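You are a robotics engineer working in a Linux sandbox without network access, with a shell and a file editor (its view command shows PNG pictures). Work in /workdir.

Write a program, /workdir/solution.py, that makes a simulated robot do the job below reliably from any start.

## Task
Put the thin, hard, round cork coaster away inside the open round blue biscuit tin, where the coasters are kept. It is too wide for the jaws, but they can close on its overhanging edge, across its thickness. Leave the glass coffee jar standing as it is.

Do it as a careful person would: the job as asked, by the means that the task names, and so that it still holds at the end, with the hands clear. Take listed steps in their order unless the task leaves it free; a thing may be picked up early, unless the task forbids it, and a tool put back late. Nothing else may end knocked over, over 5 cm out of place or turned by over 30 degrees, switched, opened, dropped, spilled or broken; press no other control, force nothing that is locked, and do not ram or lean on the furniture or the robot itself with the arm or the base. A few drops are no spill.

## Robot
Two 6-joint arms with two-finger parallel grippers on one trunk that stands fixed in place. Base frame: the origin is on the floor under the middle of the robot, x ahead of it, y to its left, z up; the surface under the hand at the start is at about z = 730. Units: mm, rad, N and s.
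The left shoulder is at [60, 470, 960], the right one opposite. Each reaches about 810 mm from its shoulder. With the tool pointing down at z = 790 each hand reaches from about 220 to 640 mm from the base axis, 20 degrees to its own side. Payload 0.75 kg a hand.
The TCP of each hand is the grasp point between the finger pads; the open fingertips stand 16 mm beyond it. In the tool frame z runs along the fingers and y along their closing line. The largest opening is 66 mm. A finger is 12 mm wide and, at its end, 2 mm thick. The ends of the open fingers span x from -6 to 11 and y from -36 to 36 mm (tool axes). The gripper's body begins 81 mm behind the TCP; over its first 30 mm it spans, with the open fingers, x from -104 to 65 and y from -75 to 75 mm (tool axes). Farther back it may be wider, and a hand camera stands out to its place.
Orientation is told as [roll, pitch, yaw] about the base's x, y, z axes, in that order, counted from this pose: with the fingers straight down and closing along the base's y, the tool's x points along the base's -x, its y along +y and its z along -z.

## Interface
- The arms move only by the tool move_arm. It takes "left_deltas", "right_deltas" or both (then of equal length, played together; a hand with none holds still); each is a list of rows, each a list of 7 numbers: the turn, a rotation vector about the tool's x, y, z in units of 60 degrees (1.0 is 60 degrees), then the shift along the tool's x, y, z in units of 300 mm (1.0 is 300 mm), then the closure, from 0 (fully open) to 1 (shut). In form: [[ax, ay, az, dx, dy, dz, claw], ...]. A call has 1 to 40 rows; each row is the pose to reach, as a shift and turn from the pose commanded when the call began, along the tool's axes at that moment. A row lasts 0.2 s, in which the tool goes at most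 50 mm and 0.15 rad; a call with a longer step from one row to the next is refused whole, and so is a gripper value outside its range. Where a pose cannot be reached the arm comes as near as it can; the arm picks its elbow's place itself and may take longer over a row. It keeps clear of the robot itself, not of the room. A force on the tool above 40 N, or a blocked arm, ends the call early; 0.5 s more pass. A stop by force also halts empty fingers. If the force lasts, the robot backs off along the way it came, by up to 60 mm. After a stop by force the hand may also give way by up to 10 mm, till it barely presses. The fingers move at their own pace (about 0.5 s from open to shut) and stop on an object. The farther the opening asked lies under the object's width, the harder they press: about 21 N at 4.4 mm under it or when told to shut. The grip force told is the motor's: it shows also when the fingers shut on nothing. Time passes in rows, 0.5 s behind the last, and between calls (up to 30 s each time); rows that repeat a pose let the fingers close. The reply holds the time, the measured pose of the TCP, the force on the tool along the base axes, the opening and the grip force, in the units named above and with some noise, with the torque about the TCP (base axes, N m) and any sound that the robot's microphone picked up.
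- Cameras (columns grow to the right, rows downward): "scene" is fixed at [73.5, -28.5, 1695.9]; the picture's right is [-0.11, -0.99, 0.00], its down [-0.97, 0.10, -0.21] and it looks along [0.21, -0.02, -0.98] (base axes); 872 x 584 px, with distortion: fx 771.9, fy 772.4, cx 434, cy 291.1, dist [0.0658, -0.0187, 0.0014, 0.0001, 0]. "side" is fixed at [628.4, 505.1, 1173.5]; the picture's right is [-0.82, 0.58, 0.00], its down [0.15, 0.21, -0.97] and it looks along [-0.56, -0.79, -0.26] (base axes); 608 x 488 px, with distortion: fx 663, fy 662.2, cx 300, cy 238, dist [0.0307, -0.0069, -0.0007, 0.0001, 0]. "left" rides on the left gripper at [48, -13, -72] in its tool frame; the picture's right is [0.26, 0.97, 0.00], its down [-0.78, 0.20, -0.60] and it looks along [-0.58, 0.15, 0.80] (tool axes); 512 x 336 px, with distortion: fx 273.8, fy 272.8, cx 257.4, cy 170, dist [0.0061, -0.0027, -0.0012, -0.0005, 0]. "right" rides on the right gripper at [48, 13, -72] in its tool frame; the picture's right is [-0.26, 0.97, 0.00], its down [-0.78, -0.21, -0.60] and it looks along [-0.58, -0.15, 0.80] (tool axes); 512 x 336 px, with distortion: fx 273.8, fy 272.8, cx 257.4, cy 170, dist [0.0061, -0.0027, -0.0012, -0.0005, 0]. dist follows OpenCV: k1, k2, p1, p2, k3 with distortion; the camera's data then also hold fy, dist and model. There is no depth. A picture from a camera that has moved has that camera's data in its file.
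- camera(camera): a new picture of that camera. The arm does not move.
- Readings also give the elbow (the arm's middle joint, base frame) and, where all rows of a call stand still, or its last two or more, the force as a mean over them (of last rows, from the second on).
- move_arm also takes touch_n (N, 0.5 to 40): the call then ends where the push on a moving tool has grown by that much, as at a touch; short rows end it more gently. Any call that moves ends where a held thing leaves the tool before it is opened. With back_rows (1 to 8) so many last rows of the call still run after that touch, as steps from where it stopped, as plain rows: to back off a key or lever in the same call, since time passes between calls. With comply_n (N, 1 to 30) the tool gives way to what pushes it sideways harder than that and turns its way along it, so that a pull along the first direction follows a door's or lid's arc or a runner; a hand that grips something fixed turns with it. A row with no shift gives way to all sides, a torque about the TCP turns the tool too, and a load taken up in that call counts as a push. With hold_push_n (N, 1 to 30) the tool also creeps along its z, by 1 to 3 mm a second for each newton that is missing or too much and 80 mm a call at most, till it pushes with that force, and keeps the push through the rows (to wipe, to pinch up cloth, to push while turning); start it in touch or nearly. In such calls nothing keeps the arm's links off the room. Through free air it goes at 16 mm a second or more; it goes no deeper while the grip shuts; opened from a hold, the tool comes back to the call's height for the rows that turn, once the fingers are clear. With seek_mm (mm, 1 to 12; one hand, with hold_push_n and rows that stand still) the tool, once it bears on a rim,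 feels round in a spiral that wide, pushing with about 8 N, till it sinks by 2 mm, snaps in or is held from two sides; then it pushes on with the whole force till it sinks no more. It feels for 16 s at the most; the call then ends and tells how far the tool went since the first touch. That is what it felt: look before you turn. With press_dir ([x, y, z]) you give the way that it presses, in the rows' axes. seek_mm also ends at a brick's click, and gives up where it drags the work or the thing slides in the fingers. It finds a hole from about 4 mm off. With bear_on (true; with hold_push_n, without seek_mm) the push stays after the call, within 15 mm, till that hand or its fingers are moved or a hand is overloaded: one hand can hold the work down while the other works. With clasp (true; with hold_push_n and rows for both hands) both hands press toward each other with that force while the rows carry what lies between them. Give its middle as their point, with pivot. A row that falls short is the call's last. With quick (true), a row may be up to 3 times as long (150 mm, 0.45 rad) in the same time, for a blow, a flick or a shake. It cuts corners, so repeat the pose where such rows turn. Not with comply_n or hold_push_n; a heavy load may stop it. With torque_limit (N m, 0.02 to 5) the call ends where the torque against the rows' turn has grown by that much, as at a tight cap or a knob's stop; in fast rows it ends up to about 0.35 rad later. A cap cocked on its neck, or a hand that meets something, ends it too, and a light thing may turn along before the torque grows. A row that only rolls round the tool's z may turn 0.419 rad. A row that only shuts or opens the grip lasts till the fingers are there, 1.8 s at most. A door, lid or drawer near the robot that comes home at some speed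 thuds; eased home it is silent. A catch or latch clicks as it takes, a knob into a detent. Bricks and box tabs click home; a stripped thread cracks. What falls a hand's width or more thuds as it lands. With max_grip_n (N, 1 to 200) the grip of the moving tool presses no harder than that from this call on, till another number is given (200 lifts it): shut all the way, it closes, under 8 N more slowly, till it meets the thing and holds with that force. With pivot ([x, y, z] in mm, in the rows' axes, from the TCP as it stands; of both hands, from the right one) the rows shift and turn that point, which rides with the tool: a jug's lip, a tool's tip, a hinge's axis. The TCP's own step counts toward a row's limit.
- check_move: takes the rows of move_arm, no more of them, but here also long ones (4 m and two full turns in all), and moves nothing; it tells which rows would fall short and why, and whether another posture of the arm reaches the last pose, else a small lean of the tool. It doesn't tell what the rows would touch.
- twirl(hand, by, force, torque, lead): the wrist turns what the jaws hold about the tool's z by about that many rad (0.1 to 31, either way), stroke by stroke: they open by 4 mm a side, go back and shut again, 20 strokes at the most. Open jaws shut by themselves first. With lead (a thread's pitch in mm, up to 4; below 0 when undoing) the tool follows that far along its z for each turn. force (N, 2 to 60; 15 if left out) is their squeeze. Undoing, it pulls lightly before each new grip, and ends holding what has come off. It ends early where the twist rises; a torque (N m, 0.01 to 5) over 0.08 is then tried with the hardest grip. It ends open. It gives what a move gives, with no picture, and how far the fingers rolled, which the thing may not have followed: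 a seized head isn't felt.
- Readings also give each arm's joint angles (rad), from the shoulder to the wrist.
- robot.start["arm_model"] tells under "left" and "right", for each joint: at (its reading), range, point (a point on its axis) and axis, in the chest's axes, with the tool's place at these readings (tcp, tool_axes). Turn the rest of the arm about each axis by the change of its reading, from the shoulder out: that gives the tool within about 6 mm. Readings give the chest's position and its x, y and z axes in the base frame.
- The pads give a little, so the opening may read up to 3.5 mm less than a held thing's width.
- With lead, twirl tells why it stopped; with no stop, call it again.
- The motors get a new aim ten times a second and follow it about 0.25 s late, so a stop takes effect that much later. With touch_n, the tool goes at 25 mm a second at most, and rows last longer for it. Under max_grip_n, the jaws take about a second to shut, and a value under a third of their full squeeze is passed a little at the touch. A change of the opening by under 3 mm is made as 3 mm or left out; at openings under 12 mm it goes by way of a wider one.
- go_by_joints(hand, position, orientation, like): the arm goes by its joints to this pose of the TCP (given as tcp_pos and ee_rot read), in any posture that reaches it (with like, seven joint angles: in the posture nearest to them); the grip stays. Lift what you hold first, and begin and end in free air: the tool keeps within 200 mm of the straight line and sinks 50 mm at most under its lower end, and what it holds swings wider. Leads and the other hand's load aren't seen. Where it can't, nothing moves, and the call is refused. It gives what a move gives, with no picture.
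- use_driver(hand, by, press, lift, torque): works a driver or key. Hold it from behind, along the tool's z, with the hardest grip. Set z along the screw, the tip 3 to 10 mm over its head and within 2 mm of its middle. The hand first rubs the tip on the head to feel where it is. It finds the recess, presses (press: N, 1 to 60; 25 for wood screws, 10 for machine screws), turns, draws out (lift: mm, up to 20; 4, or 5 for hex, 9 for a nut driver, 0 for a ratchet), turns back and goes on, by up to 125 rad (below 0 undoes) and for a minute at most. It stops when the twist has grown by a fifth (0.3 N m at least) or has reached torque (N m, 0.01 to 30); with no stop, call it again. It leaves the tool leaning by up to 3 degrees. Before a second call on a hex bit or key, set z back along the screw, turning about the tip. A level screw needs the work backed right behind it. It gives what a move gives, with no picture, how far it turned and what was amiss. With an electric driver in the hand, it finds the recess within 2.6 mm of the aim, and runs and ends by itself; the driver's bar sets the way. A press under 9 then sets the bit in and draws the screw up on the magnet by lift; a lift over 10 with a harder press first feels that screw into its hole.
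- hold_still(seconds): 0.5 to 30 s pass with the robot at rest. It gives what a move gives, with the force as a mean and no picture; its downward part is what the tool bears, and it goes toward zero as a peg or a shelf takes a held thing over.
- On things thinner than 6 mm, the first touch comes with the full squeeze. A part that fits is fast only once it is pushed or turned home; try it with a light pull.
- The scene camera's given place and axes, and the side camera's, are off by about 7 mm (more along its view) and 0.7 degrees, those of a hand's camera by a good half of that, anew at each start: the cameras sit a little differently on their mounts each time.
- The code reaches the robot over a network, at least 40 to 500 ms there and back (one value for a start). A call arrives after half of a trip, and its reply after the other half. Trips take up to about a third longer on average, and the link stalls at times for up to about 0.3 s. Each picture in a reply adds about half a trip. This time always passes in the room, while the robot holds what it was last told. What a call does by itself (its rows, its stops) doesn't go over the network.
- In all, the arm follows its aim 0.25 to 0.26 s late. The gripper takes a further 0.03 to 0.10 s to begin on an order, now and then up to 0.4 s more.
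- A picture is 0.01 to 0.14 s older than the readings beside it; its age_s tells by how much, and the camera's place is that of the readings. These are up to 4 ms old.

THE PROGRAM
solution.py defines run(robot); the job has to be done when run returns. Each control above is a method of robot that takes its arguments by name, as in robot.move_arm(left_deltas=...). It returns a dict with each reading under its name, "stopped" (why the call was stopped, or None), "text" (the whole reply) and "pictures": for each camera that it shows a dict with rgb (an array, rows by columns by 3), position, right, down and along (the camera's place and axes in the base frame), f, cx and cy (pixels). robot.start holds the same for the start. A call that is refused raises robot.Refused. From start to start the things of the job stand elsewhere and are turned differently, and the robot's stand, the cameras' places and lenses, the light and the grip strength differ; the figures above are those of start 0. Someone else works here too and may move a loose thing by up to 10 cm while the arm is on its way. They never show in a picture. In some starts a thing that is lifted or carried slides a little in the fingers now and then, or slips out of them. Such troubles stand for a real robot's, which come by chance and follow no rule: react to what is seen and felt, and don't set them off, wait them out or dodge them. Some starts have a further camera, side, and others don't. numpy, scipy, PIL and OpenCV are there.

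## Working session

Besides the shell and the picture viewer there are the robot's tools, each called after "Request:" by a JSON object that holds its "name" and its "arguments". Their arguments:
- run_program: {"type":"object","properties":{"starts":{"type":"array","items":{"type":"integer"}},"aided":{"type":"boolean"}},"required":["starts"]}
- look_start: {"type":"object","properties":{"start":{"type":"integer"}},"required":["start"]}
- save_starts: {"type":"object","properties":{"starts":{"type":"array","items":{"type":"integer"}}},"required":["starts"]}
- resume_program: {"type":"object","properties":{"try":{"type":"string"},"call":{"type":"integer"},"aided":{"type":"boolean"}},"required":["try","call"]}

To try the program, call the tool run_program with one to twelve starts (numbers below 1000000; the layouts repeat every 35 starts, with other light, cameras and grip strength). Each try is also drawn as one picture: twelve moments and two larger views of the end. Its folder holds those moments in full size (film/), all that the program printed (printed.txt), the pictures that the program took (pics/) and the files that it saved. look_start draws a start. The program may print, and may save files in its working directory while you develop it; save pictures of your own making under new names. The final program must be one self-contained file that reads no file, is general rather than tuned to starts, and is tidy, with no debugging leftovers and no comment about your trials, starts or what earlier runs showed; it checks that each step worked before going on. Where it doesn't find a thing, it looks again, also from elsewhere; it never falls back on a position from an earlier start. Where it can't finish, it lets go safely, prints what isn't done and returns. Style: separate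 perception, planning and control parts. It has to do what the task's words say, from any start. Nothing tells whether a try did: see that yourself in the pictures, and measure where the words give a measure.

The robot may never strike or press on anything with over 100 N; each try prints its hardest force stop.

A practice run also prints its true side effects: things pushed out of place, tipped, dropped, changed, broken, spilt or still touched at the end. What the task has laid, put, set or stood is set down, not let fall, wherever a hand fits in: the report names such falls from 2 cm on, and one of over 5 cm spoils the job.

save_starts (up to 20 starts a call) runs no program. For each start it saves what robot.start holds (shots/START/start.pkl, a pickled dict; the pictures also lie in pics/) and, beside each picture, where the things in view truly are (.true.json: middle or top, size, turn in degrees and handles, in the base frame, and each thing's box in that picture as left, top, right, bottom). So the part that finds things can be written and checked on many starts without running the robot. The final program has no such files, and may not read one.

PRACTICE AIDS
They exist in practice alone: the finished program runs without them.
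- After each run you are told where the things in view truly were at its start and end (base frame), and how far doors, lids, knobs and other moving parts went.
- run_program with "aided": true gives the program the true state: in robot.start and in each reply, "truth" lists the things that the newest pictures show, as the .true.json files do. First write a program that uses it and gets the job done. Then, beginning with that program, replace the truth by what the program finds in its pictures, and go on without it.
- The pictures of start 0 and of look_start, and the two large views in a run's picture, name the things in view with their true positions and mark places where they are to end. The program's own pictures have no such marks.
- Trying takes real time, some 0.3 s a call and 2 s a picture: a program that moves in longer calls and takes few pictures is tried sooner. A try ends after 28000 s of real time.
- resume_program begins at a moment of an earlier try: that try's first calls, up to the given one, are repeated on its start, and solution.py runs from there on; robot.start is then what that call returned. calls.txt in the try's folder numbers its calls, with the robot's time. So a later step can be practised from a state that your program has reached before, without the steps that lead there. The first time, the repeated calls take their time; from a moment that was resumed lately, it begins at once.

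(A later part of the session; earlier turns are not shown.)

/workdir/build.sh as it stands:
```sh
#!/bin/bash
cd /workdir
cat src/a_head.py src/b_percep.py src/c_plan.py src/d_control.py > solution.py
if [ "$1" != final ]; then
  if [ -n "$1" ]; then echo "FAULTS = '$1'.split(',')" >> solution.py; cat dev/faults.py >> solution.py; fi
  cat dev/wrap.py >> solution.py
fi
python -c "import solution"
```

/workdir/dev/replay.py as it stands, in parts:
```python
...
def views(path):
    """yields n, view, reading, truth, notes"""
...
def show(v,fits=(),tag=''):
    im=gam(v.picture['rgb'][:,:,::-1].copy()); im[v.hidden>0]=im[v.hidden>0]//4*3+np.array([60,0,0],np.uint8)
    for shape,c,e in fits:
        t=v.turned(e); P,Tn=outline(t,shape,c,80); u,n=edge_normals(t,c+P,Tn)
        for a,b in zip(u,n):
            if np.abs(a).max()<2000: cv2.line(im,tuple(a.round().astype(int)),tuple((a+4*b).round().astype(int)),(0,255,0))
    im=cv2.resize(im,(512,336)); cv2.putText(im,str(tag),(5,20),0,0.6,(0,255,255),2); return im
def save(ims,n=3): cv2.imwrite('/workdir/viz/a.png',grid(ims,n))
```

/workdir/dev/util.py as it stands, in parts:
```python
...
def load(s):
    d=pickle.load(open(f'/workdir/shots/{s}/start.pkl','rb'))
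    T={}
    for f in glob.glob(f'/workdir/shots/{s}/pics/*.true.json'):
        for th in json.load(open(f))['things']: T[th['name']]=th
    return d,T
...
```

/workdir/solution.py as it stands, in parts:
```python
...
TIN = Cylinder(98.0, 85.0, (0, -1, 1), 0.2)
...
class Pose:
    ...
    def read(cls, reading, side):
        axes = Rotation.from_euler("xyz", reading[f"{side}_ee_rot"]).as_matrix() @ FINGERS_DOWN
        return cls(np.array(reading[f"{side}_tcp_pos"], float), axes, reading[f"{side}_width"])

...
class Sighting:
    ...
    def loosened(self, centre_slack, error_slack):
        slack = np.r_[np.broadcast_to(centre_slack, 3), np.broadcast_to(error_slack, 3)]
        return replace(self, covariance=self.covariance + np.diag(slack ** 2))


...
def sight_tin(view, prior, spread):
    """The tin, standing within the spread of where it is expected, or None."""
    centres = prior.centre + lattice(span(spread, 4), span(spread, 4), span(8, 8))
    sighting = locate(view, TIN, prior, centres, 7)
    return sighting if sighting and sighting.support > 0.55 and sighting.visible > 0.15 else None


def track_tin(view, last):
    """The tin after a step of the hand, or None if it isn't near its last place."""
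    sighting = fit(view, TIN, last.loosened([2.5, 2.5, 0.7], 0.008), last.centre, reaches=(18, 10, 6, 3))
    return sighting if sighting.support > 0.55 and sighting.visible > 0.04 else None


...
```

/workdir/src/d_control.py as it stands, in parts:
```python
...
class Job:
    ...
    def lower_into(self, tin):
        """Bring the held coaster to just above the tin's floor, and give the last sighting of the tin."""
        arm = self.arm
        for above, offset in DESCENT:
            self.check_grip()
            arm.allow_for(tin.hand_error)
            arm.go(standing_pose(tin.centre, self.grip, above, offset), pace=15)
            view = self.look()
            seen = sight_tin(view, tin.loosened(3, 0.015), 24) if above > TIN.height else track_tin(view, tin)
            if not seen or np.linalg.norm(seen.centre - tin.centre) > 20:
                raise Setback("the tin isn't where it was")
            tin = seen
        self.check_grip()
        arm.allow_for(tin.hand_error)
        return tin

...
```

Request:
{"name": "run_program", "arguments": {"starts": [210,211,212,213,214,215,216,217,218,219,220,221]}}

```text
start 210: the program ran to its end; ended at 172 s after 152 calls; force stops 0; side effects: none; picture: runs/030_start210/film.png
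truly, at the start (base frame, mm): coaster middle [350.0, 68.0, 899.0], turned -90.0 degrees; biscuit tin middle [291.0, -194.0, 772.0], turned -85.0 degrees; lid middle [350.0, 68.0, 883.0], turned -90.0 degrees; coffee jar middle [350.0, 68.0, 811.0], turned -90.0 degrees; kettle lid middle [690.0, -218.0, 924.0], turned to -0.0 degrees (shut 0.0, open 82.0); kettle switch middle [676.0, -308.0, 929.0], turned to -0.0 degrees (shut 0.0, open 14.0); cup middle [564.0, -29.0, 767.0], turned -86.0 degrees; saucer middle [563.0, -12.0, 741.0], turned -90.0 degrees
truly, at the end (base frame, mm): coaster middle [306.0, -173.0, 737.0], turned -103.0 degrees; biscuit tin middle [291.0, -194.0, 772.0], turned -85.0 degrees; lid middle [350.0, 68.0, 883.0], turned -90.0 degrees; car leaflet middle [559.0, -652.0, 729.0], its own corners [[696.0, -533.0, 729.0], [401.0, -562.0, 729.0], [422.0, -771.0, 729.0], [717.0, -742.0, 730.0]], 100% lying open; silver sachet middle [537.0, 248.0, 733.0]; coffee jar middle [350.0, 68.0, 811.0], turned -90.0 degrees; kettle switch middle [676.0, -308.0, 929.0], turned to -0.0 degrees (shut 0.0, open 14.0)
truly, parts that move: kettle lid turns from 0 (shut) to 82 (open) degrees: -0 at the start, -0 to -0 on the way, -0 at the end; kettle switch turns from 0 (shut) to 14 (open) degrees: -0 at the start, -0 to -0 on the way, -0 at the end
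Looking for the tin again, as the tin isn't where it was.
Looking for the tin again, as the tin isn't where it was.
Looking for the tin again, as the tin isn't where it was.
Looking for the tin again, as the tin isn't where it was.
Looking at the table again, as the coaster couldn't be lowered into the tin.
Looking for the tin again, as the tin isn't where it was.
Looking for the tin again, as the tin isn't where it was.
The coaster is in the tin.

start 211: the program ran to its end; ended at 67 s after 56 calls; force stops 0; side effects: none; picture: runs/030_start211/film.png
truly, at the start (base frame, mm): coaster middle [270.0, 130.0, 899.0], turned -90.0 degrees; biscuit tin middle [273.0, -87.0, 772.0], turned 152.0 degrees; lid middle [270.0, 130.0, 883.0], turned -90.0 degrees; coffee jar middle [270.0, 130.0, 811.0], turned -90.0 degrees
truly, at the end (base frame, mm): coaster middle [278.0, -56.0, 737.0], turned -111.0 degrees; biscuit tin middle [273.0, -87.0, 772.0], turned 152.0 degrees; lid middle [270.0, 130.0, 883.0], turned -90.0 degrees; coffee jar middle [270.0, 130.0, 811.0], turned -90.0 degrees; car leaflet middle [559.0, -702.0, 729.0], its own corners [[696.0, -583.0, 729.0], [401.0, -612.0, 729.0], [422.0, -821.0, 729.0], [717.0, -792.0, 730.0]], 100% lying open
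truly, parts that move: kettle lid turns from 0 (shut) to 82 (open) degrees: -0 at the start, -0 to -0 on the way, -0 at the end
The coaster is in the tin.

start 212: the program ran to its end; ended at 88 s after 56 calls; force stops 0; side effects: none; picture: runs/030_start212/film.png
truly, at the start (base frame, mm): coaster middle [350.0, 45.0, 899.0], turned -90.0 degrees; biscuit tin middle [326.0, -353.0, 772.0], turned 46.0 degrees; lid middle [350.0, 45.0, 883.0], turned -90.0 degrees; coffee jar middle [350.0, 45.0, 811.0], turned -90.0 degrees; cup middle [564.0, -52.0, 767.0], turned -86.0 degrees; kettle switch middle [676.0, -331.0, 929.0], turned to -0.0 degrees (shut 0.0, open 14.0); saucer middle [563.0, -35.0, 741.0], turned -90.0 degrees; kettle lid middle [690.0, -240.0, 924.0], turned to -0.0 degrees (shut 0.0, open 82.0)
truly, at the end (base frame, mm): coaster middle [347.0, -342.0, 737.0], turned -128.0 degrees; biscuit tin middle [326.0, -353.0, 772.0], turned 46.0 degrees; car leaflet middle [559.0, -652.0, 729.0], its own corners [[696.0, -533.0, 729.0], [401.0, -562.0, 729.0], [422.0, -771.0, 729.0], [717.0, -742.0, 730.0]], 100% lying open; lid middle [350.0, 45.0, 883.0], turned -90.0 degrees; silver sachet middle [537.0, 248.0, 733.0]; kettle switch middle [676.0, -331.0, 929.0], turned to -0.0 degrees (shut 0.0, open 14.0)
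truly, parts that move: kettle switch turns from 0 (shut) to 14 (open) degrees: -0 at the start, -0 to -0 on the way, -0 at the end; kettle lid turns from 0 (shut) to 82 (open) degrees: -0 at the start, -0 to -0 on the way, -0 at the end
The coaster is in the tin.

start 213: the program ran to its end; ended at 82 s after 56 calls; force stops 0; side effects: none; picture: runs/030_start213/film.png
truly, at the start (base frame, mm): coaster middle [450.0, 134.0, 899.0], turned -90.0 degrees; biscuit tin middle [383.0, -148.0, 772.0], turned 159.0 degrees; lid middle [450.0, 134.0, 883.0], turned -90.0 degrees; coffee jar middle [450.0, 134.0, 811.0], turned -90.0 degrees; cup middle [664.0, 37.0, 767.0], turned -86.0 degrees; saucer middle [663.0, 54.0, 741.0], turned -90.0 degrees
truly, at the end (base frame, mm): coaster middle [393.0, -133.0, 737.0], turned -107.0 degrees; biscuit tin middle [383.0, -148.0, 772.0], turned 159.0 degrees; lid middle [450.0, 134.0, 883.0], turned -90.0 degrees; coffee jar middle [450.0, 134.0, 811.0], turned -90.0 degrees; orange sachet middle [560.0, -750.0, 732.0]
truly, parts that move: kettle lid turns from 0 (shut) to 82 (open) degrees: -0 at the start, -0 to -0 on the way, -0 at the end
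The coaster is in the tin.

start 214: the program ran to its end; ended at 86 s after 57 calls; force stops 0; side effects: none; picture: runs/030_start214/film.png
truly, at the start (base frame, mm): coaster middle [350.0, 0.0, 899.0], turned -90.0 degrees; biscuit tin middle [296.0, -301.0, 772.0], turned -75.0 degrees; lid middle [350.0, 0.0, 883.0], turned -90.0 degrees; coffee jar middle [350.0, 0.0, 811.0], turned -90.0 degrees; kettle switch middle [676.0, -376.0, 929.0], turned to -0.0 degrees (shut 0.0, open 14.0); kettle lid middle [690.0, -285.0, 924.0], turned to -0.0 degrees (shut 0.0, open 82.0); cup middle [564.0, -97.0, 767.0], turned -86.0 degrees; saucer middle [563.0, -80.0, 741.0], turned -90.0 degrees; electric kettle middle [685.0, -320.0, 831.0], turned -99.0 degrees; silver sachet middle [537.0, 248.0, 733.0]
truly, at the end (base frame, mm): coaster middle [314.0, -282.0, 737.0], turned -114.0 degrees; biscuit tin middle [296.0, -301.0, 772.0], turned -75.0 degrees; car leaflet middle [559.0, -652.0, 729.0], its own corners [[696.0, -533.0, 729.0], [401.0, -562.0, 729.0], [422.0, -771.0, 729.0], [717.0, -742.0, 730.0]], 100% lying open; kettle switch middle [676.0, -376.0, 929.0], turned to -0.0 degrees (shut 0.0, open 14.0); silver sachet middle [537.0, 248.0, 733.0]
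truly, parts that move: kettle switch turns from 0 (shut) to 14 (open) degrees: -0 at the start, -0 to -0 on the way, -0 at the end; kettle lid turns from 0 (shut) to 82 (open) degrees: -0 at the start, -0 to -0 on the way, -0 at the end
The coaster is in the tin.

start 215: the program ran to its end; ended at 94 s after 58 calls; force stops 0; side effects: none; picture: runs/030_start215/film.png
truly, at the start (base frame, mm): coaster middle [400.0, 94.0, 899.0], turned -90.0 degrees; biscuit tin middle [332.0, -305.0, 772.0], turned 107.0 degrees; lid middle [400.0, 94.0, 883.0], turned -90.0 degrees; coffee jar middle [400.0, 94.0, 811.0], turned -90.0 degrees; cup middle [614.0, -3.0, 767.0], turned -86.0 degrees; saucer middle [613.0, 14.0, 741.0], turned -90.0 degrees; kettle switch middle [726.0, -282.0, 929.0], turned to -0.0 degrees (shut 0.0, open 14.0); kettle lid middle [740.0, -191.0, 924.0], turned to -0.0 degrees (shut 0.0, open 82.0); silver sachet middle [587.0, 248.0, 733.0]
truly, at the end (base frame, mm): coaster middle [355.0, -289.0, 737.0], turned -123.0 degrees; biscuit tin middle [332.0, -305.0, 772.0], turned 107.0 degrees; lid middle [400.0, 94.0, 883.0], turned -90.0 degrees; coffee jar middle [400.0, 94.0, 811.0], turned -90.0 degrees; car leaflet middle [609.0, -652.0, 729.0], its own corners [[746.0, -533.0, 729.0], [451.0, -562.0, 729.0], [472.0, -771.0, 729.0], [767.0, -742.0, 730.0]], 100% lying open
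truly, parts that move: kettle switch turns from 0 (shut) to 14 (open) degrees: -0 at the start, -0 to -0 on the way, -0 at the end; kettle lid turns from 0 (shut) to 82 (open) degrees: -0 at the start, -0 to -0 on the way, -0 at the end
The coaster is in the tin.

start 216: the program ran to its end; ended at 70 s after 56 calls; force stops 0; side effects: none; picture: runs/030_start216/film.png
truly, at the start (base frame, mm): coaster middle [350.0, -42.0, 899.0], turned -90.0 degrees; biscuit tin middle [382.0, -424.0, 772.0], turned 34.0 degrees; lid middle [350.0, -42.0, 883.0], turned -90.0 degrees; coffee jar middle [350.0, -42.0, 811.0], turned -90.0 degrees; cup middle [564.0, -139.0, 767.0], turned -86.0 degrees; saucer middle [563.0, -122.0, 741.0], turned -90.0 degrees; kettle switch middle [676.0, -418.0, 929.0], turned to -0.0 degrees (shut 0.0, open 14.0); silver sachet middle [537.0, 198.0, 733.0]; kettle lid middle [690.0, -327.0, 924.0], turned to -0.0 degrees (shut 0.0, open 82.0)
truly, at the end (base frame, mm): coaster middle [403.0, -415.0, 737.0], turned -141.0 degrees; biscuit tin middle [382.0, -424.0, 772.0], turned 34.0 degrees; kettle switch middle [676.0, -418.0, 929.0], turned to -0.0 degrees (shut 0.0, open 14.0); car leaflet middle [559.0, -702.0, 729.0], its own corners [[696.0, -583.0, 729.0], [401.0, -612.0, 729.0], [422.0, -821.0, 729.0], [717.0, -792.0, 730.0]], 100% lying open
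truly, parts that move: kettle switch turns from 0 (shut) to 14 (open) degrees: -0 at the start, -0 to -0 on the way, -0 at the end; kettle lid turns from 0 (shut) to 82 (open) degrees: -0 at the start, -0 to -0 on the way, -0 at the end
The coaster is in the tin.

start 217: the program ran to its end; ended at 90 s after 56 calls; force stops 0; side effects: none; picture: runs/030_start217/film.png
truly, at the start (base frame, mm): coaster middle [400.0, 76.0, 899.0], turned -90.0 degrees; biscuit tin middle [449.0, -282.0, 772.0], turned 73.0 degrees; lid middle [400.0, 76.0, 883.0], turned -90.0 degrees; coffee jar middle [400.0, 76.0, 811.0], turned -90.0 degrees; cup middle [614.0, -21.0, 767.0], turned -86.0 degrees; silver sachet middle [587.0, 198.0, 733.0]; saucer middle [613.0, -4.0, 741.0], turned -90.0 degrees; kettle switch middle [726.0, -300.0, 929.0], turned to -0.0 degrees (shut 0.0, open 14.0); kettle lid middle [740.0, -210.0, 924.0], turned to -0.0 degrees (shut 0.0, open 82.0)
truly, at the end (base frame, mm): coaster middle [467.0, -273.0, 737.0], turned -129.0 degrees; biscuit tin middle [449.0, -282.0, 772.0], turned 73.0 degrees; lid middle [400.0, 76.0, 883.0], turned -90.0 degrees; coffee jar middle [400.0, 76.0, 811.0], turned -90.0 degrees; car leaflet middle [609.0, -702.0, 729.0], its own corners [[746.0, -583.0, 729.0], [451.0, -612.0, 729.0], [472.0, -821.0, 729.0], [767.0, -792.0, 730.0]], 100% lying open
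truly, parts that move: kettle switch turns from 0 (shut) to 14 (open) degrees: -0 at the start, -0 to -0 on the way, -0 at the end; kettle lid turns from 0 (shut) to 82 (open) degrees: -0 at the start, -0 to -0 on the way, -0 at the end
The coaster is in the tin.

start 218: the program ran to its end; ended at 90 s after 58 calls; force stops 0; side effects: none; picture: runs/030_start218/film.png
truly, at the start (base frame, mm): coaster middle [289.0, 130.0, 899.0], turned -90.0 degrees; biscuit tin middle [345.0, -273.0, 772.0], turned 87.0 degrees; lid middle [289.0, 130.0, 883.0], turned -90.0 degrees; coffee jar middle [289.0, 130.0, 811.0], turned -90.0 degrees; cup middle [503.0, 33.0, 767.0], turned -86.0 degrees; saucer middle [502.0, 50.0, 741.0], turned -90.0 degrees; silver sachet middle [537.0, 198.0, 733.0]; kettle lid middle [629.0, -155.0, 924.0], turned to -0.0 degrees (shut 0.0, open 82.0); kettle switch middle [615.0, -246.0, 929.0], turned to -0.0 degrees (shut 0.0, open 14.0); electric kettle middle [624.0, -190.0, 831.0], turned -99.0 degrees; matt spoon middle [736.0, 48.0, 805.0], turned -35.0 degrees; wooden cutlery holder middle [727.0, 60.0, 776.0], turned -91.0 degrees; matt spoon middle [739.0, 55.0, 802.0], turned -41.0 degrees
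truly, at the end (base frame, mm): coaster middle [368.0, -260.0, 737.0], turned -129.0 degrees; biscuit tin middle [345.0, -273.0, 772.0], turned 87.0 degrees; lid middle [289.0, 130.0, 883.0], turned -90.0 degrees; coffee jar middle [289.0, 130.0, 811.0], turned -90.0 degrees; car leaflet middle [559.0, -702.0, 729.0], its own corners [[696.0, -583.0, 729.0], [401.0, -612.0, 729.0], [422.0, -821.0, 729.0], [717.0, -792.0, 730.0]], 100% lying open; kettle switch middle [615.0, -246.0, 929.0], turned to -0.0 degrees (shut 0.0, open 14.0)
truly, parts that move: kettle lid turns from 0 (shut) to 82 (open) degrees: -0 at the start, -0 to -0 on the way, -0 at the end; kettle switch turns from 0 (shut) to 14 (open) degrees: -0 at the start, -0 to -0 on the way, -0 at the end
The coaster is in the tin.

start 219: the program ran to its end; ended at 93 s after 58 calls; force stops 0; side effects: none; picture: runs/030_start219/film.png
truly, at the start (base frame, mm): coaster middle [428.0, 130.0, 899.0], turned -90.0 degrees; biscuit tin middle [508.0, -237.0, 772.0], turned 39.0 degrees; lid middle [428.0, 130.0, 883.0], turned -90.0 degrees; coffee jar middle [428.0, 130.0, 811.0], turned -90.0 degrees; cup middle [642.0, 33.0, 767.0], turned -86.0 degrees; saucer middle [641.0, 50.0, 741.0], turned -90.0 degrees
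truly, at the end (base frame, mm): coaster middle [532.0, -220.0, 737.0], turned -124.0 degrees; biscuit tin middle [508.0, -237.0, 772.0], turned 39.0 degrees; lid middle [428.0, 130.0, 883.0], turned -90.0 degrees; coffee jar middle [428.0, 130.0, 811.0], turned -90.0 degrees
truly, parts that move: kettle switch turns from 0 (shut) to 14 (open) degrees: -0 at the start, -0 to -0 on the way, -0 at the end; kettle lid turns from 0 (shut) to 82 (open) degrees: -0 at the start, -0 to -0 on the way, -0 at the end
The coaster is in the tin.

start 220: the program ran to its end; ended at 85 s after 58 calls; force stops 0; side effects: none; picture: runs/030_start220/film.png
truly, at the start (base frame, mm): coaster middle [350.0, 171.0, 899.0], turned -90.0 degrees; biscuit tin middle [284.0, -197.0, 772.0], turned 73.0 degrees; lid middle [350.0, 171.0, 883.0], turned -90.0 degrees; coffee jar middle [350.0, 171.0, 811.0], turned -90.0 degrees; cup middle [564.0, 74.0, 767.0], turned -86.0 degrees; saucer middle [563.0, 91.0, 741.0], turned -90.0 degrees; silver sachet middle [537.0, 298.0, 733.0]; kettle switch middle [676.0, -205.0, 929.0], turned to -0.0 degrees (shut 0.0, open 14.0); kettle lid middle [690.0, -115.0, 924.0], turned to -0.0 degrees (shut 0.0, open 82.0)
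truly, at the end (base frame, mm): coaster middle [306.0, -181.0, 737.0], turned -104.0 degrees; biscuit tin middle [284.0, -197.0, 772.0], turned 73.0 degrees; lid middle [350.0, 171.0, 883.0], turned -90.0 degrees; coffee jar middle [350.0, 171.0, 811.0], turned -90.0 degrees; car leaflet middle [559.0, -602.0, 729.0], its own corners [[696.0, -483.0, 729.0], [401.0, -512.0, 729.0], [422.0, -721.0, 729.0], [717.0, -692.0, 730.0]], 100% lying open; silver sachet middle [537.0, 298.0, 733.0]; orange sachet middle [460.0, -850.0, 732.0]
truly, parts that move: kettle switch turns from 0 (shut) to 14 (open) degrees: -0 at the start, -0 to -0 on the way, -0 at the end; kettle lid turns from 0 (shut) to 82 (open) degrees: -0 at the start, -0 to -0 on the way, -0 at the end
The coaster is in the tin.

start 221: the program ran to its end; ended at 78 s after 58 calls; force stops 0; side effects: none; picture: runs/030_start221/film.png
truly, at the start (base frame, mm): coaster middle [294.0, 130.0, 899.0], turned -90.0 degrees; biscuit tin middle [365.0, -259.0, 772.0], turned -78.0 degrees; lid middle [294.0, 130.0, 883.0], turned -90.0 degrees; coffee jar middle [294.0, 130.0, 811.0], turned -90.0 degrees; cup middle [508.0, 33.0, 767.0], turned -86.0 degrees; kettle switch middle [620.0, -246.0, 929.0], turned to -0.0 degrees (shut 0.0, open 14.0); saucer middle [507.0, 50.0, 741.0], turned -90.0 degrees; kettle lid middle [634.0, -155.0, 924.0], turned to -0.0 degrees (shut 0.0, open 82.0)
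truly, at the end (base frame, mm): coaster middle [388.0, -246.0, 737.0], turned -125.0 degrees; biscuit tin middle [365.0, -259.0, 772.0], turned -78.0 degrees; lid middle [294.0, 130.0, 883.0], turned -90.0 degrees; coffee jar middle [294.0, 130.0, 811.0], turned -90.0 degrees; car leaflet middle [559.0, -702.0, 729.0], its own corners [[696.0, -583.0, 729.0], [401.0, -612.0, 729.0], [422.0, -821.0, 729.0], [717.0, -792.0, 730.0]], 100% lying open; kettle switch middle [620.0, -246.0, 929.0], turned to -0.0 degrees (shut 0.0, open 14.0)
truly, parts that move: kettle switch turns from 0 (shut) to 14 (open) degrees: -0 at the start, -0 to -0 on the way, -0 at the end; kettle lid turns from 0 (shut) to 82 (open) degrees: -0 at the start, -0 to -0 on the way, -0 at the end
The coaster is in the tin.
```

```bash
cd /workdir && cp solution.py solution_final_a.py && ./build.sh
```

```text
(no output)
```

Request:
{"name": "run_program", "arguments": {"starts": [210], "aided": true}}

```text
start 210: the program ran to its end; ended at 84 s after 72 calls; force stops 0; side effects: none; picture: runs/031_start210/film.png
truly, at the start (base frame, mm): coaster middle [350.0, 68.0, 899.0], turned -90.0 degrees; biscuit tin middle [291.0, -194.0, 772.0], turned -85.0 degrees; lid middle [350.0, 68.0, 883.0], turned -90.0 degrees; coffee jar middle [350.0, 68.0, 811.0], turned -90.0 degrees; kettle lid middle [690.0, -218.0, 924.0], turned to -0.0 degrees (shut 0.0, open 82.0); kettle switch middle [676.0, -308.0, 929.0], turned to -0.0 degrees (shut 0.0, open 14.0); cup middle [564.0, -29.0, 767.0], turned -86.0 degrees; saucer middle [563.0, -12.0, 741.0], turned -90.0 degrees
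truly, at the end (base frame, mm): coaster middle [312.0, -175.0, 737.0], turned -98.0 degrees; biscuit tin middle [291.0, -194.0, 772.0], turned -85.0 degrees; lid middle [350.0, 68.0, 883.0], turned -90.0 degrees; car leaflet middle [559.0, -652.0, 729.0], its own corners [[696.0, -533.0, 729.0], [401.0, -562.0, 729.0], [422.0, -771.0, 729.0], [717.0, -742.0, 730.0]], 100% lying open; silver sachet middle [537.0, 248.0, 733.0]; coffee jar middle [350.0, 68.0, 811.0], turned -90.0 degrees; kettle switch middle [676.0, -308.0, 929.0], turned to -0.0 degrees (shut 0.0, open 14.0)
truly, parts that move: kettle lid turns from 0 (shut) to 82 (open) degrees: -0 at the start, -0 to -0 on the way, -0 at the end; kettle switch turns from 0 (shut) to 14 (open) degrees: -0 at the start, -0 to -0 on the way, -0 at the end
Looking for the tin again, as the tin isn't where it was.
Looking for the tin again, as the tin isn't where it was.
The coaster is in the tin.
```

```bash
cd /workdir && cp solution_final_a.py solution.py && SKIP=lid,early,inside,miss,coaster python dev/rep.py runs/031_start210 | cut -c1-200 | head -30; python - <<'EOF'
import sys; sys.path.insert(0,'dev')
import cv2
from replay import *
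ims=[]
V=views('runs/031_start210')
for k in V:
    ns=[n for n in V[k]['notes'] if n[0]=='tin']
    if ns:
        v=ns[0][1]
        ims.append(show(V[k]['view'],[(TIN,v['centre'],v['hand_error'])] if v else [],tag=k))
save(ims[:9])
EOF
```

```text
== runs/031_start210
  4 t  7.7 tcp[ 331. -560. 1056.] w66.0 survey   [-12. -17.  -8.]  [-13. -21.   0.]
 40 t 45.9 tcp[ 244. -168.  998.] w4.8 tin      dX[-2.5 -6.7  0.9] E[-2. -6.  0.] s0.97 v0.41 tin[ 291. -194.]
 42 t 47.9 tcp[ 300. -194.  983.] w4.8 tin      dX[1.7 0.4 1.1] E[-2.6 -5.8  4.3] s0.93 v0.36 tin[ 291. -194.]
 44 t 49.9 tcp[ 315. -178.  912.] w4.8 tin      None
 48 t 53.8 tcp[ 254. -154.  999.] w4.8 tin      dX[-1.6 -3.8  1.1] E[-1.8 -6.6  0.9] s0.99 v0.42 tin[ 291. -194.]
 50 t 55.7 tcp[ 301. -192.  984.] w4.8 tin      dX[3.  1.7 1.4] E[-2.3 -6.3  4.6] s0.95 v0.36 tin[ 291. -194.]
 52 t 57.6 tcp[ 316. -176.  913.] w4.8 tin      None
 56 t 61.4 tcp[ 254. -151.  998.] w4.8 tin      dX[-2.7 -4.4  1. ] E[-1.8 -6.5  0.1] s0.97 v0.41 tin[ 291. -194.]
 58 t 63.3 tcp[ 299. -193.  978.] w4.8 tin      dX[1.8 0.9 0.8] E[-2.4 -5.9  3.6] s0.91 v0.36 tin[ 291. -194.]
 60 t 65.2 tcp[ 315. -176.  919.] w4.8 tin      dX[1.1 1.4 0.4] E[-2.4 -5.9  3.7] s0.80 v0.16 tin[ 291. -194.]
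 62 t 67.1 tcp[ 322. -166.  854.] w4.8 tin      dX[2.1 1.3 0.4] E[-2.5 -6.1  3.6] s1.00 v0.09 tin[ 291. -194.]
  STOP 63 stopped in row 6 (right hand): the force on the tool changed by as much as was asked; the commanded pose now lies on the row's line, as far along as the tool got
  STOP 64 stopped in row 4 (right hand): the force on the tool changed by as much as was asked; the commanded pose now lies on the row's line, as far along as the tool got
 69 t 80.0 tcp[ 261. -144. 1002.] w65.9 tin      dX[-3.7  0.7  1. ] E[-0.9 -5.6  3.9] s0.90 v0.74 tin[ 291. -194.]
```

View /workdir/viz/a.png

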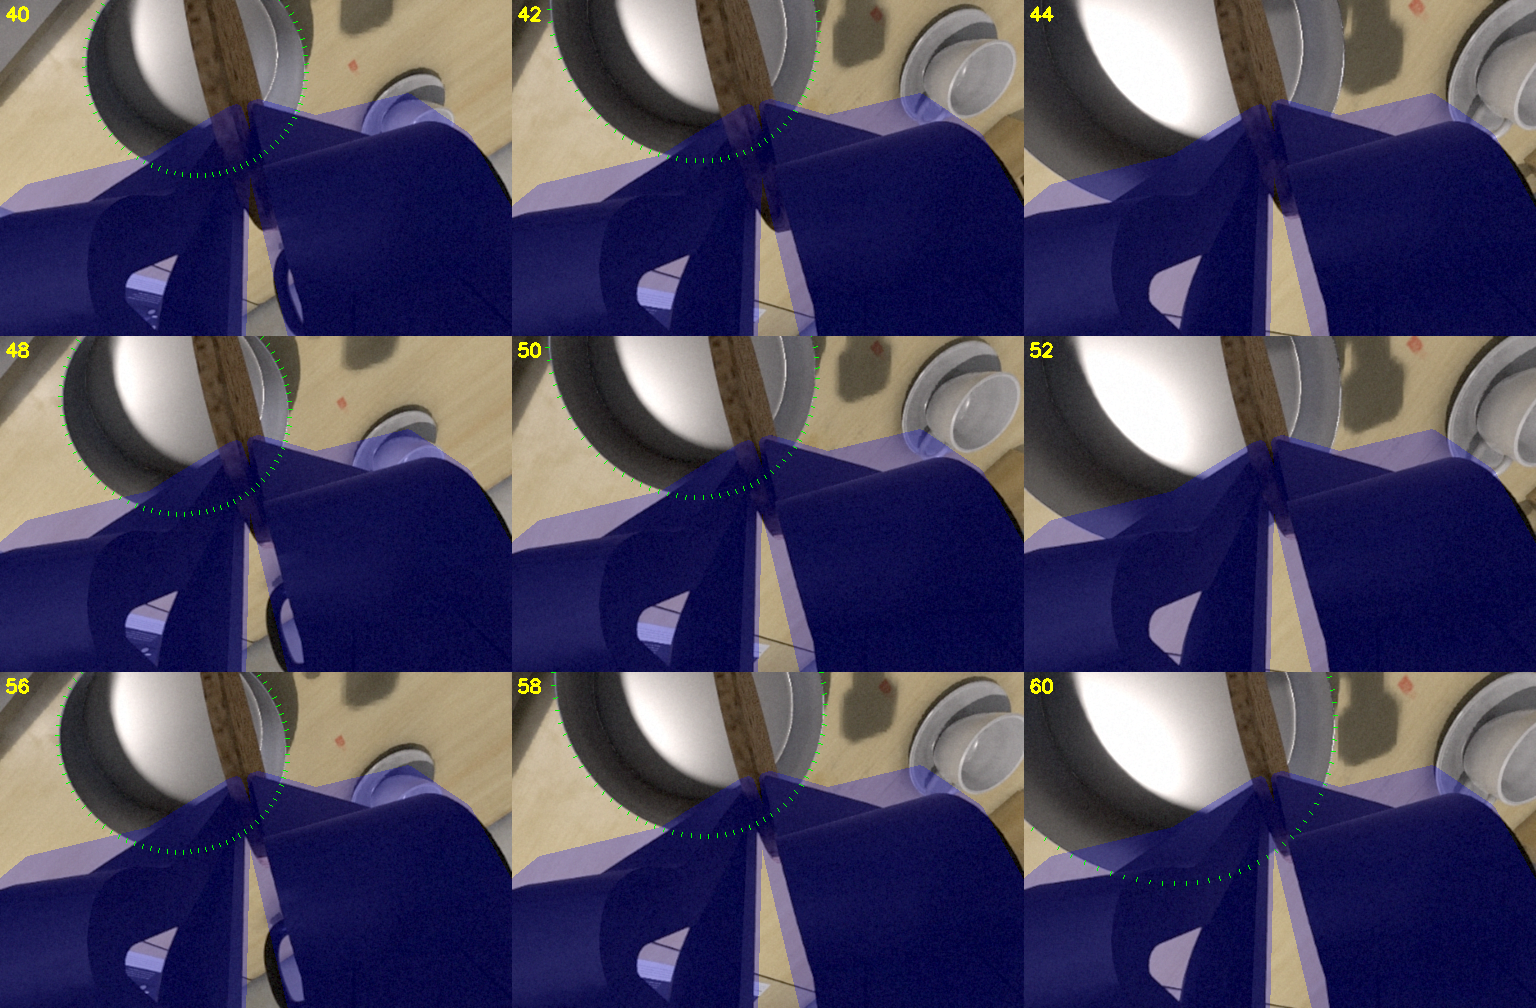

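```bash
cd /workdir && cat > dev/margins.py <<'EOF'
import sys,pickle,numpy as np,collections
S=collections.defaultdict(list)
for p in sys.argv[1:]:
    try: L=pickle.load(open(p+'/log.pkl','rb'))
    except Exception: continue
    last=None
    for e in L:
        if e[0]=='call' and 'right_tcp_pos' in e[3]: last=e[3]
        if e[0]=='note' and isinstance(e[2],dict) and 'support' in e[2]:
            z=last['right_tcp_pos'][2]; w=last['right_width']
            if e[1]=='tin': k='tin_final' if w>20 else 'tin_over' if z>990 else 'tin_165' if z>950 else 'tin_100' if z>890 else 'tin_45'
            elif e[1]=='coaster': k='c_first' if w>60 else 'c_near'
            else: continue
            S[k].append((e[2]['support'],e[2]['visible'],p[5:]))
for k,v in sorted(S.items()):
    a=sorted(v); b=sorted(v,key=lambda x:x[1])
    print(k,len(v),'support',[(round(float(x[0]),2),x[2]) for x in a[:4]],'med %.2f'%np.median([x[0] for x in v]))
    print('      visible',[(round(float(x[1]),2),x[2]) for x in b[:4]],'med %.2f'%np.median([x[1] for x in v]))
EOF
python dev/margins.py runs/020_* runs/02[3-69]_* runs/031_*; echo; python dev/margins.py runs/01[3-9]_*
```

```text
c_first 31 support [(0.85, '029_start15'), (0.86, '026_start6'), (0.91, '026_start6'), (0.92, '023_start32')] med 0.96
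      visible [(0.79, '023_start111'), (0.79, '029_start30'), (0.82, '024_start23'), (0.82, '026_start23')] med 1.00
c_near 268 support [(0.83, '024_start23'), (0.84, '024_start23'), (0.84, '020_start102'), (0.85, '026_start23')] med 0.97
      visible [(0.65, '023_start111'), (0.66, '031_start210'), (0.67, '023_start21'), (0.68, '020_start102')] med 0.94
tin_100 30 support [(0.8, '031_start210'), (0.9, '025_start12'), (0.91, '026_start33'), (0.92, '024_start27')] med 0.97
      visible [(0.16, '031_start210'), (0.16, '023_start21'), (0.16, '029_start19'), (0.17, '023_start111')] med 0.20
tin_165 32 support [(0.88, '029_start19'), (0.89, '023_start1'), (0.9, '024_start2'), (0.9, '025_start12')] med 1.00
      visible [(0.35, '029_start19'), (0.36, '023_start21'), (0.36, '031_start210'), (0.36, '031_start210')] med 0.40
tin_45 26 support [(0.67, '024_start2'), (0.77, '023_start24'), (0.78, '023_start8'), (0.79, '026_start33')] med 0.94
      visible [(0.09, '029_start19'), (0.09, '031_start210'), (0.09, '023_start21'), (0.1, '023_start111')] med 0.12
tin_final 26 support [(0.71, '023_start1'), (0.78, '024_start23'), (0.81, '026_start6'), (0.83, '024_start11')] med 0.90
      visible [(0.71, '023_start111'), (0.71, '024_start27'), (0.71, '026_start6'), (0.72, '024_start2')] med 0.79
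tin_over 38 support [(0.62, '029_start26'), (0.72, '026_start6'), (0.73, '023_start1'), (0.75, '029_start19')] med 0.97
      visible [(0.16, '029_start29'), (0.28, '029_start26'), (0.28, '029_start29'), (0.34, '029_start19')] med 0.48

c_first 40 support [(0.86, '013_start15'), (0.92, '018_start32'), (0.94, '016_start1'), (0.94, '018_start69')] med 0.97
      visible [(0.69, '018_start28'), (0.79, '017_start20'), (0.79, '019_start111'), (0.79, '018_start30')] med 1.00
c_near 160 support [(0.82, '018_start31'), (0.84, '018_start69'), (0.84, '019_start102'), (0.86, '013_start13')] med 0.97
      visible [(0.75, '019_start111'), (0.77, '013_start13'), (0.77, '016_start5'), (0.78, '013_start13')] med 0.89
tin_100 32 support [(0.77, '016_start17'), (0.81, '018_start69'), (0.84, '019_start105'), (0.86, '019_start106')] med 0.98
      visible [(0.28, '017_start20'), (0.28, '013_start13'), (0.28, '017_start25'), (0.29, '016_start5')] med 0.35
tin_165 10 support [(0.87, '019_start106'), (0.87, '018_start33'), (0.88, '019_start103'), (0.92, '019_start100')] med 0.96
      visible [(0.29, '013_start9'), (0.36, '013_start9'), (0.37, '019_start103'), (0.38, '013_start11')] med 0.38
tin_45 115 support [(0.74, '019_start111'), (0.76, '019_start111'), (0.77, '018_start28'), (0.81, '017_start19')] med 0.96
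      visible [(0.09, '017_start19'), (0.09, '017_start25'), (0.1, '016_start5'), (0.1, '017_start19')] med 0.13
tin_final 30 support [(0.79, '017_start25'), (0.81, '016_start17'), (0.84, '016_start1'), (0.86, '019_start106')] med 0.95
      visible [(0.67, '019_start111'), (0.68, '016_start5'), (0.74, '018_start27'), (0.74, '018_start32')] med 0.79
tin_over 77 support [(0.72, '017_start19'), (0.74, '019_start106'), (0.8, '016_start1'), (0.82, '016_start1')] med 0.98
      visible [(0.36, '016_start5'), (0.37, '017_start19'), (0.38, '017_start21'), (0.39, '017_start25')] med 0.44
```

```bash
cd /workdir && python - <<'EOF'
def rep(a,b):
    global s
    assert s.count(a)==1,(s.count(a),a)
    s=s.replace(a,b)
p='src/d_control.py'; s=open(p).read()
rep('''            seen = sight_tin(view, tin.loosened(3, 0.015), 24) if above > TIN.height else track_tin(view, tin)
''','''            seen = sight_tin(view, tin.loosened(3, 0.015), 24) if above > TIN.height else None
            seen = seen or track_tin(view, tin)  # close up, little of the rim is in view
''')
open(p,'w').write(s)
EOF
./build.sh final && md5sum solution.py
```

```text
c0affc41a13436e0a4c4f59945c6082b  solution.py
```

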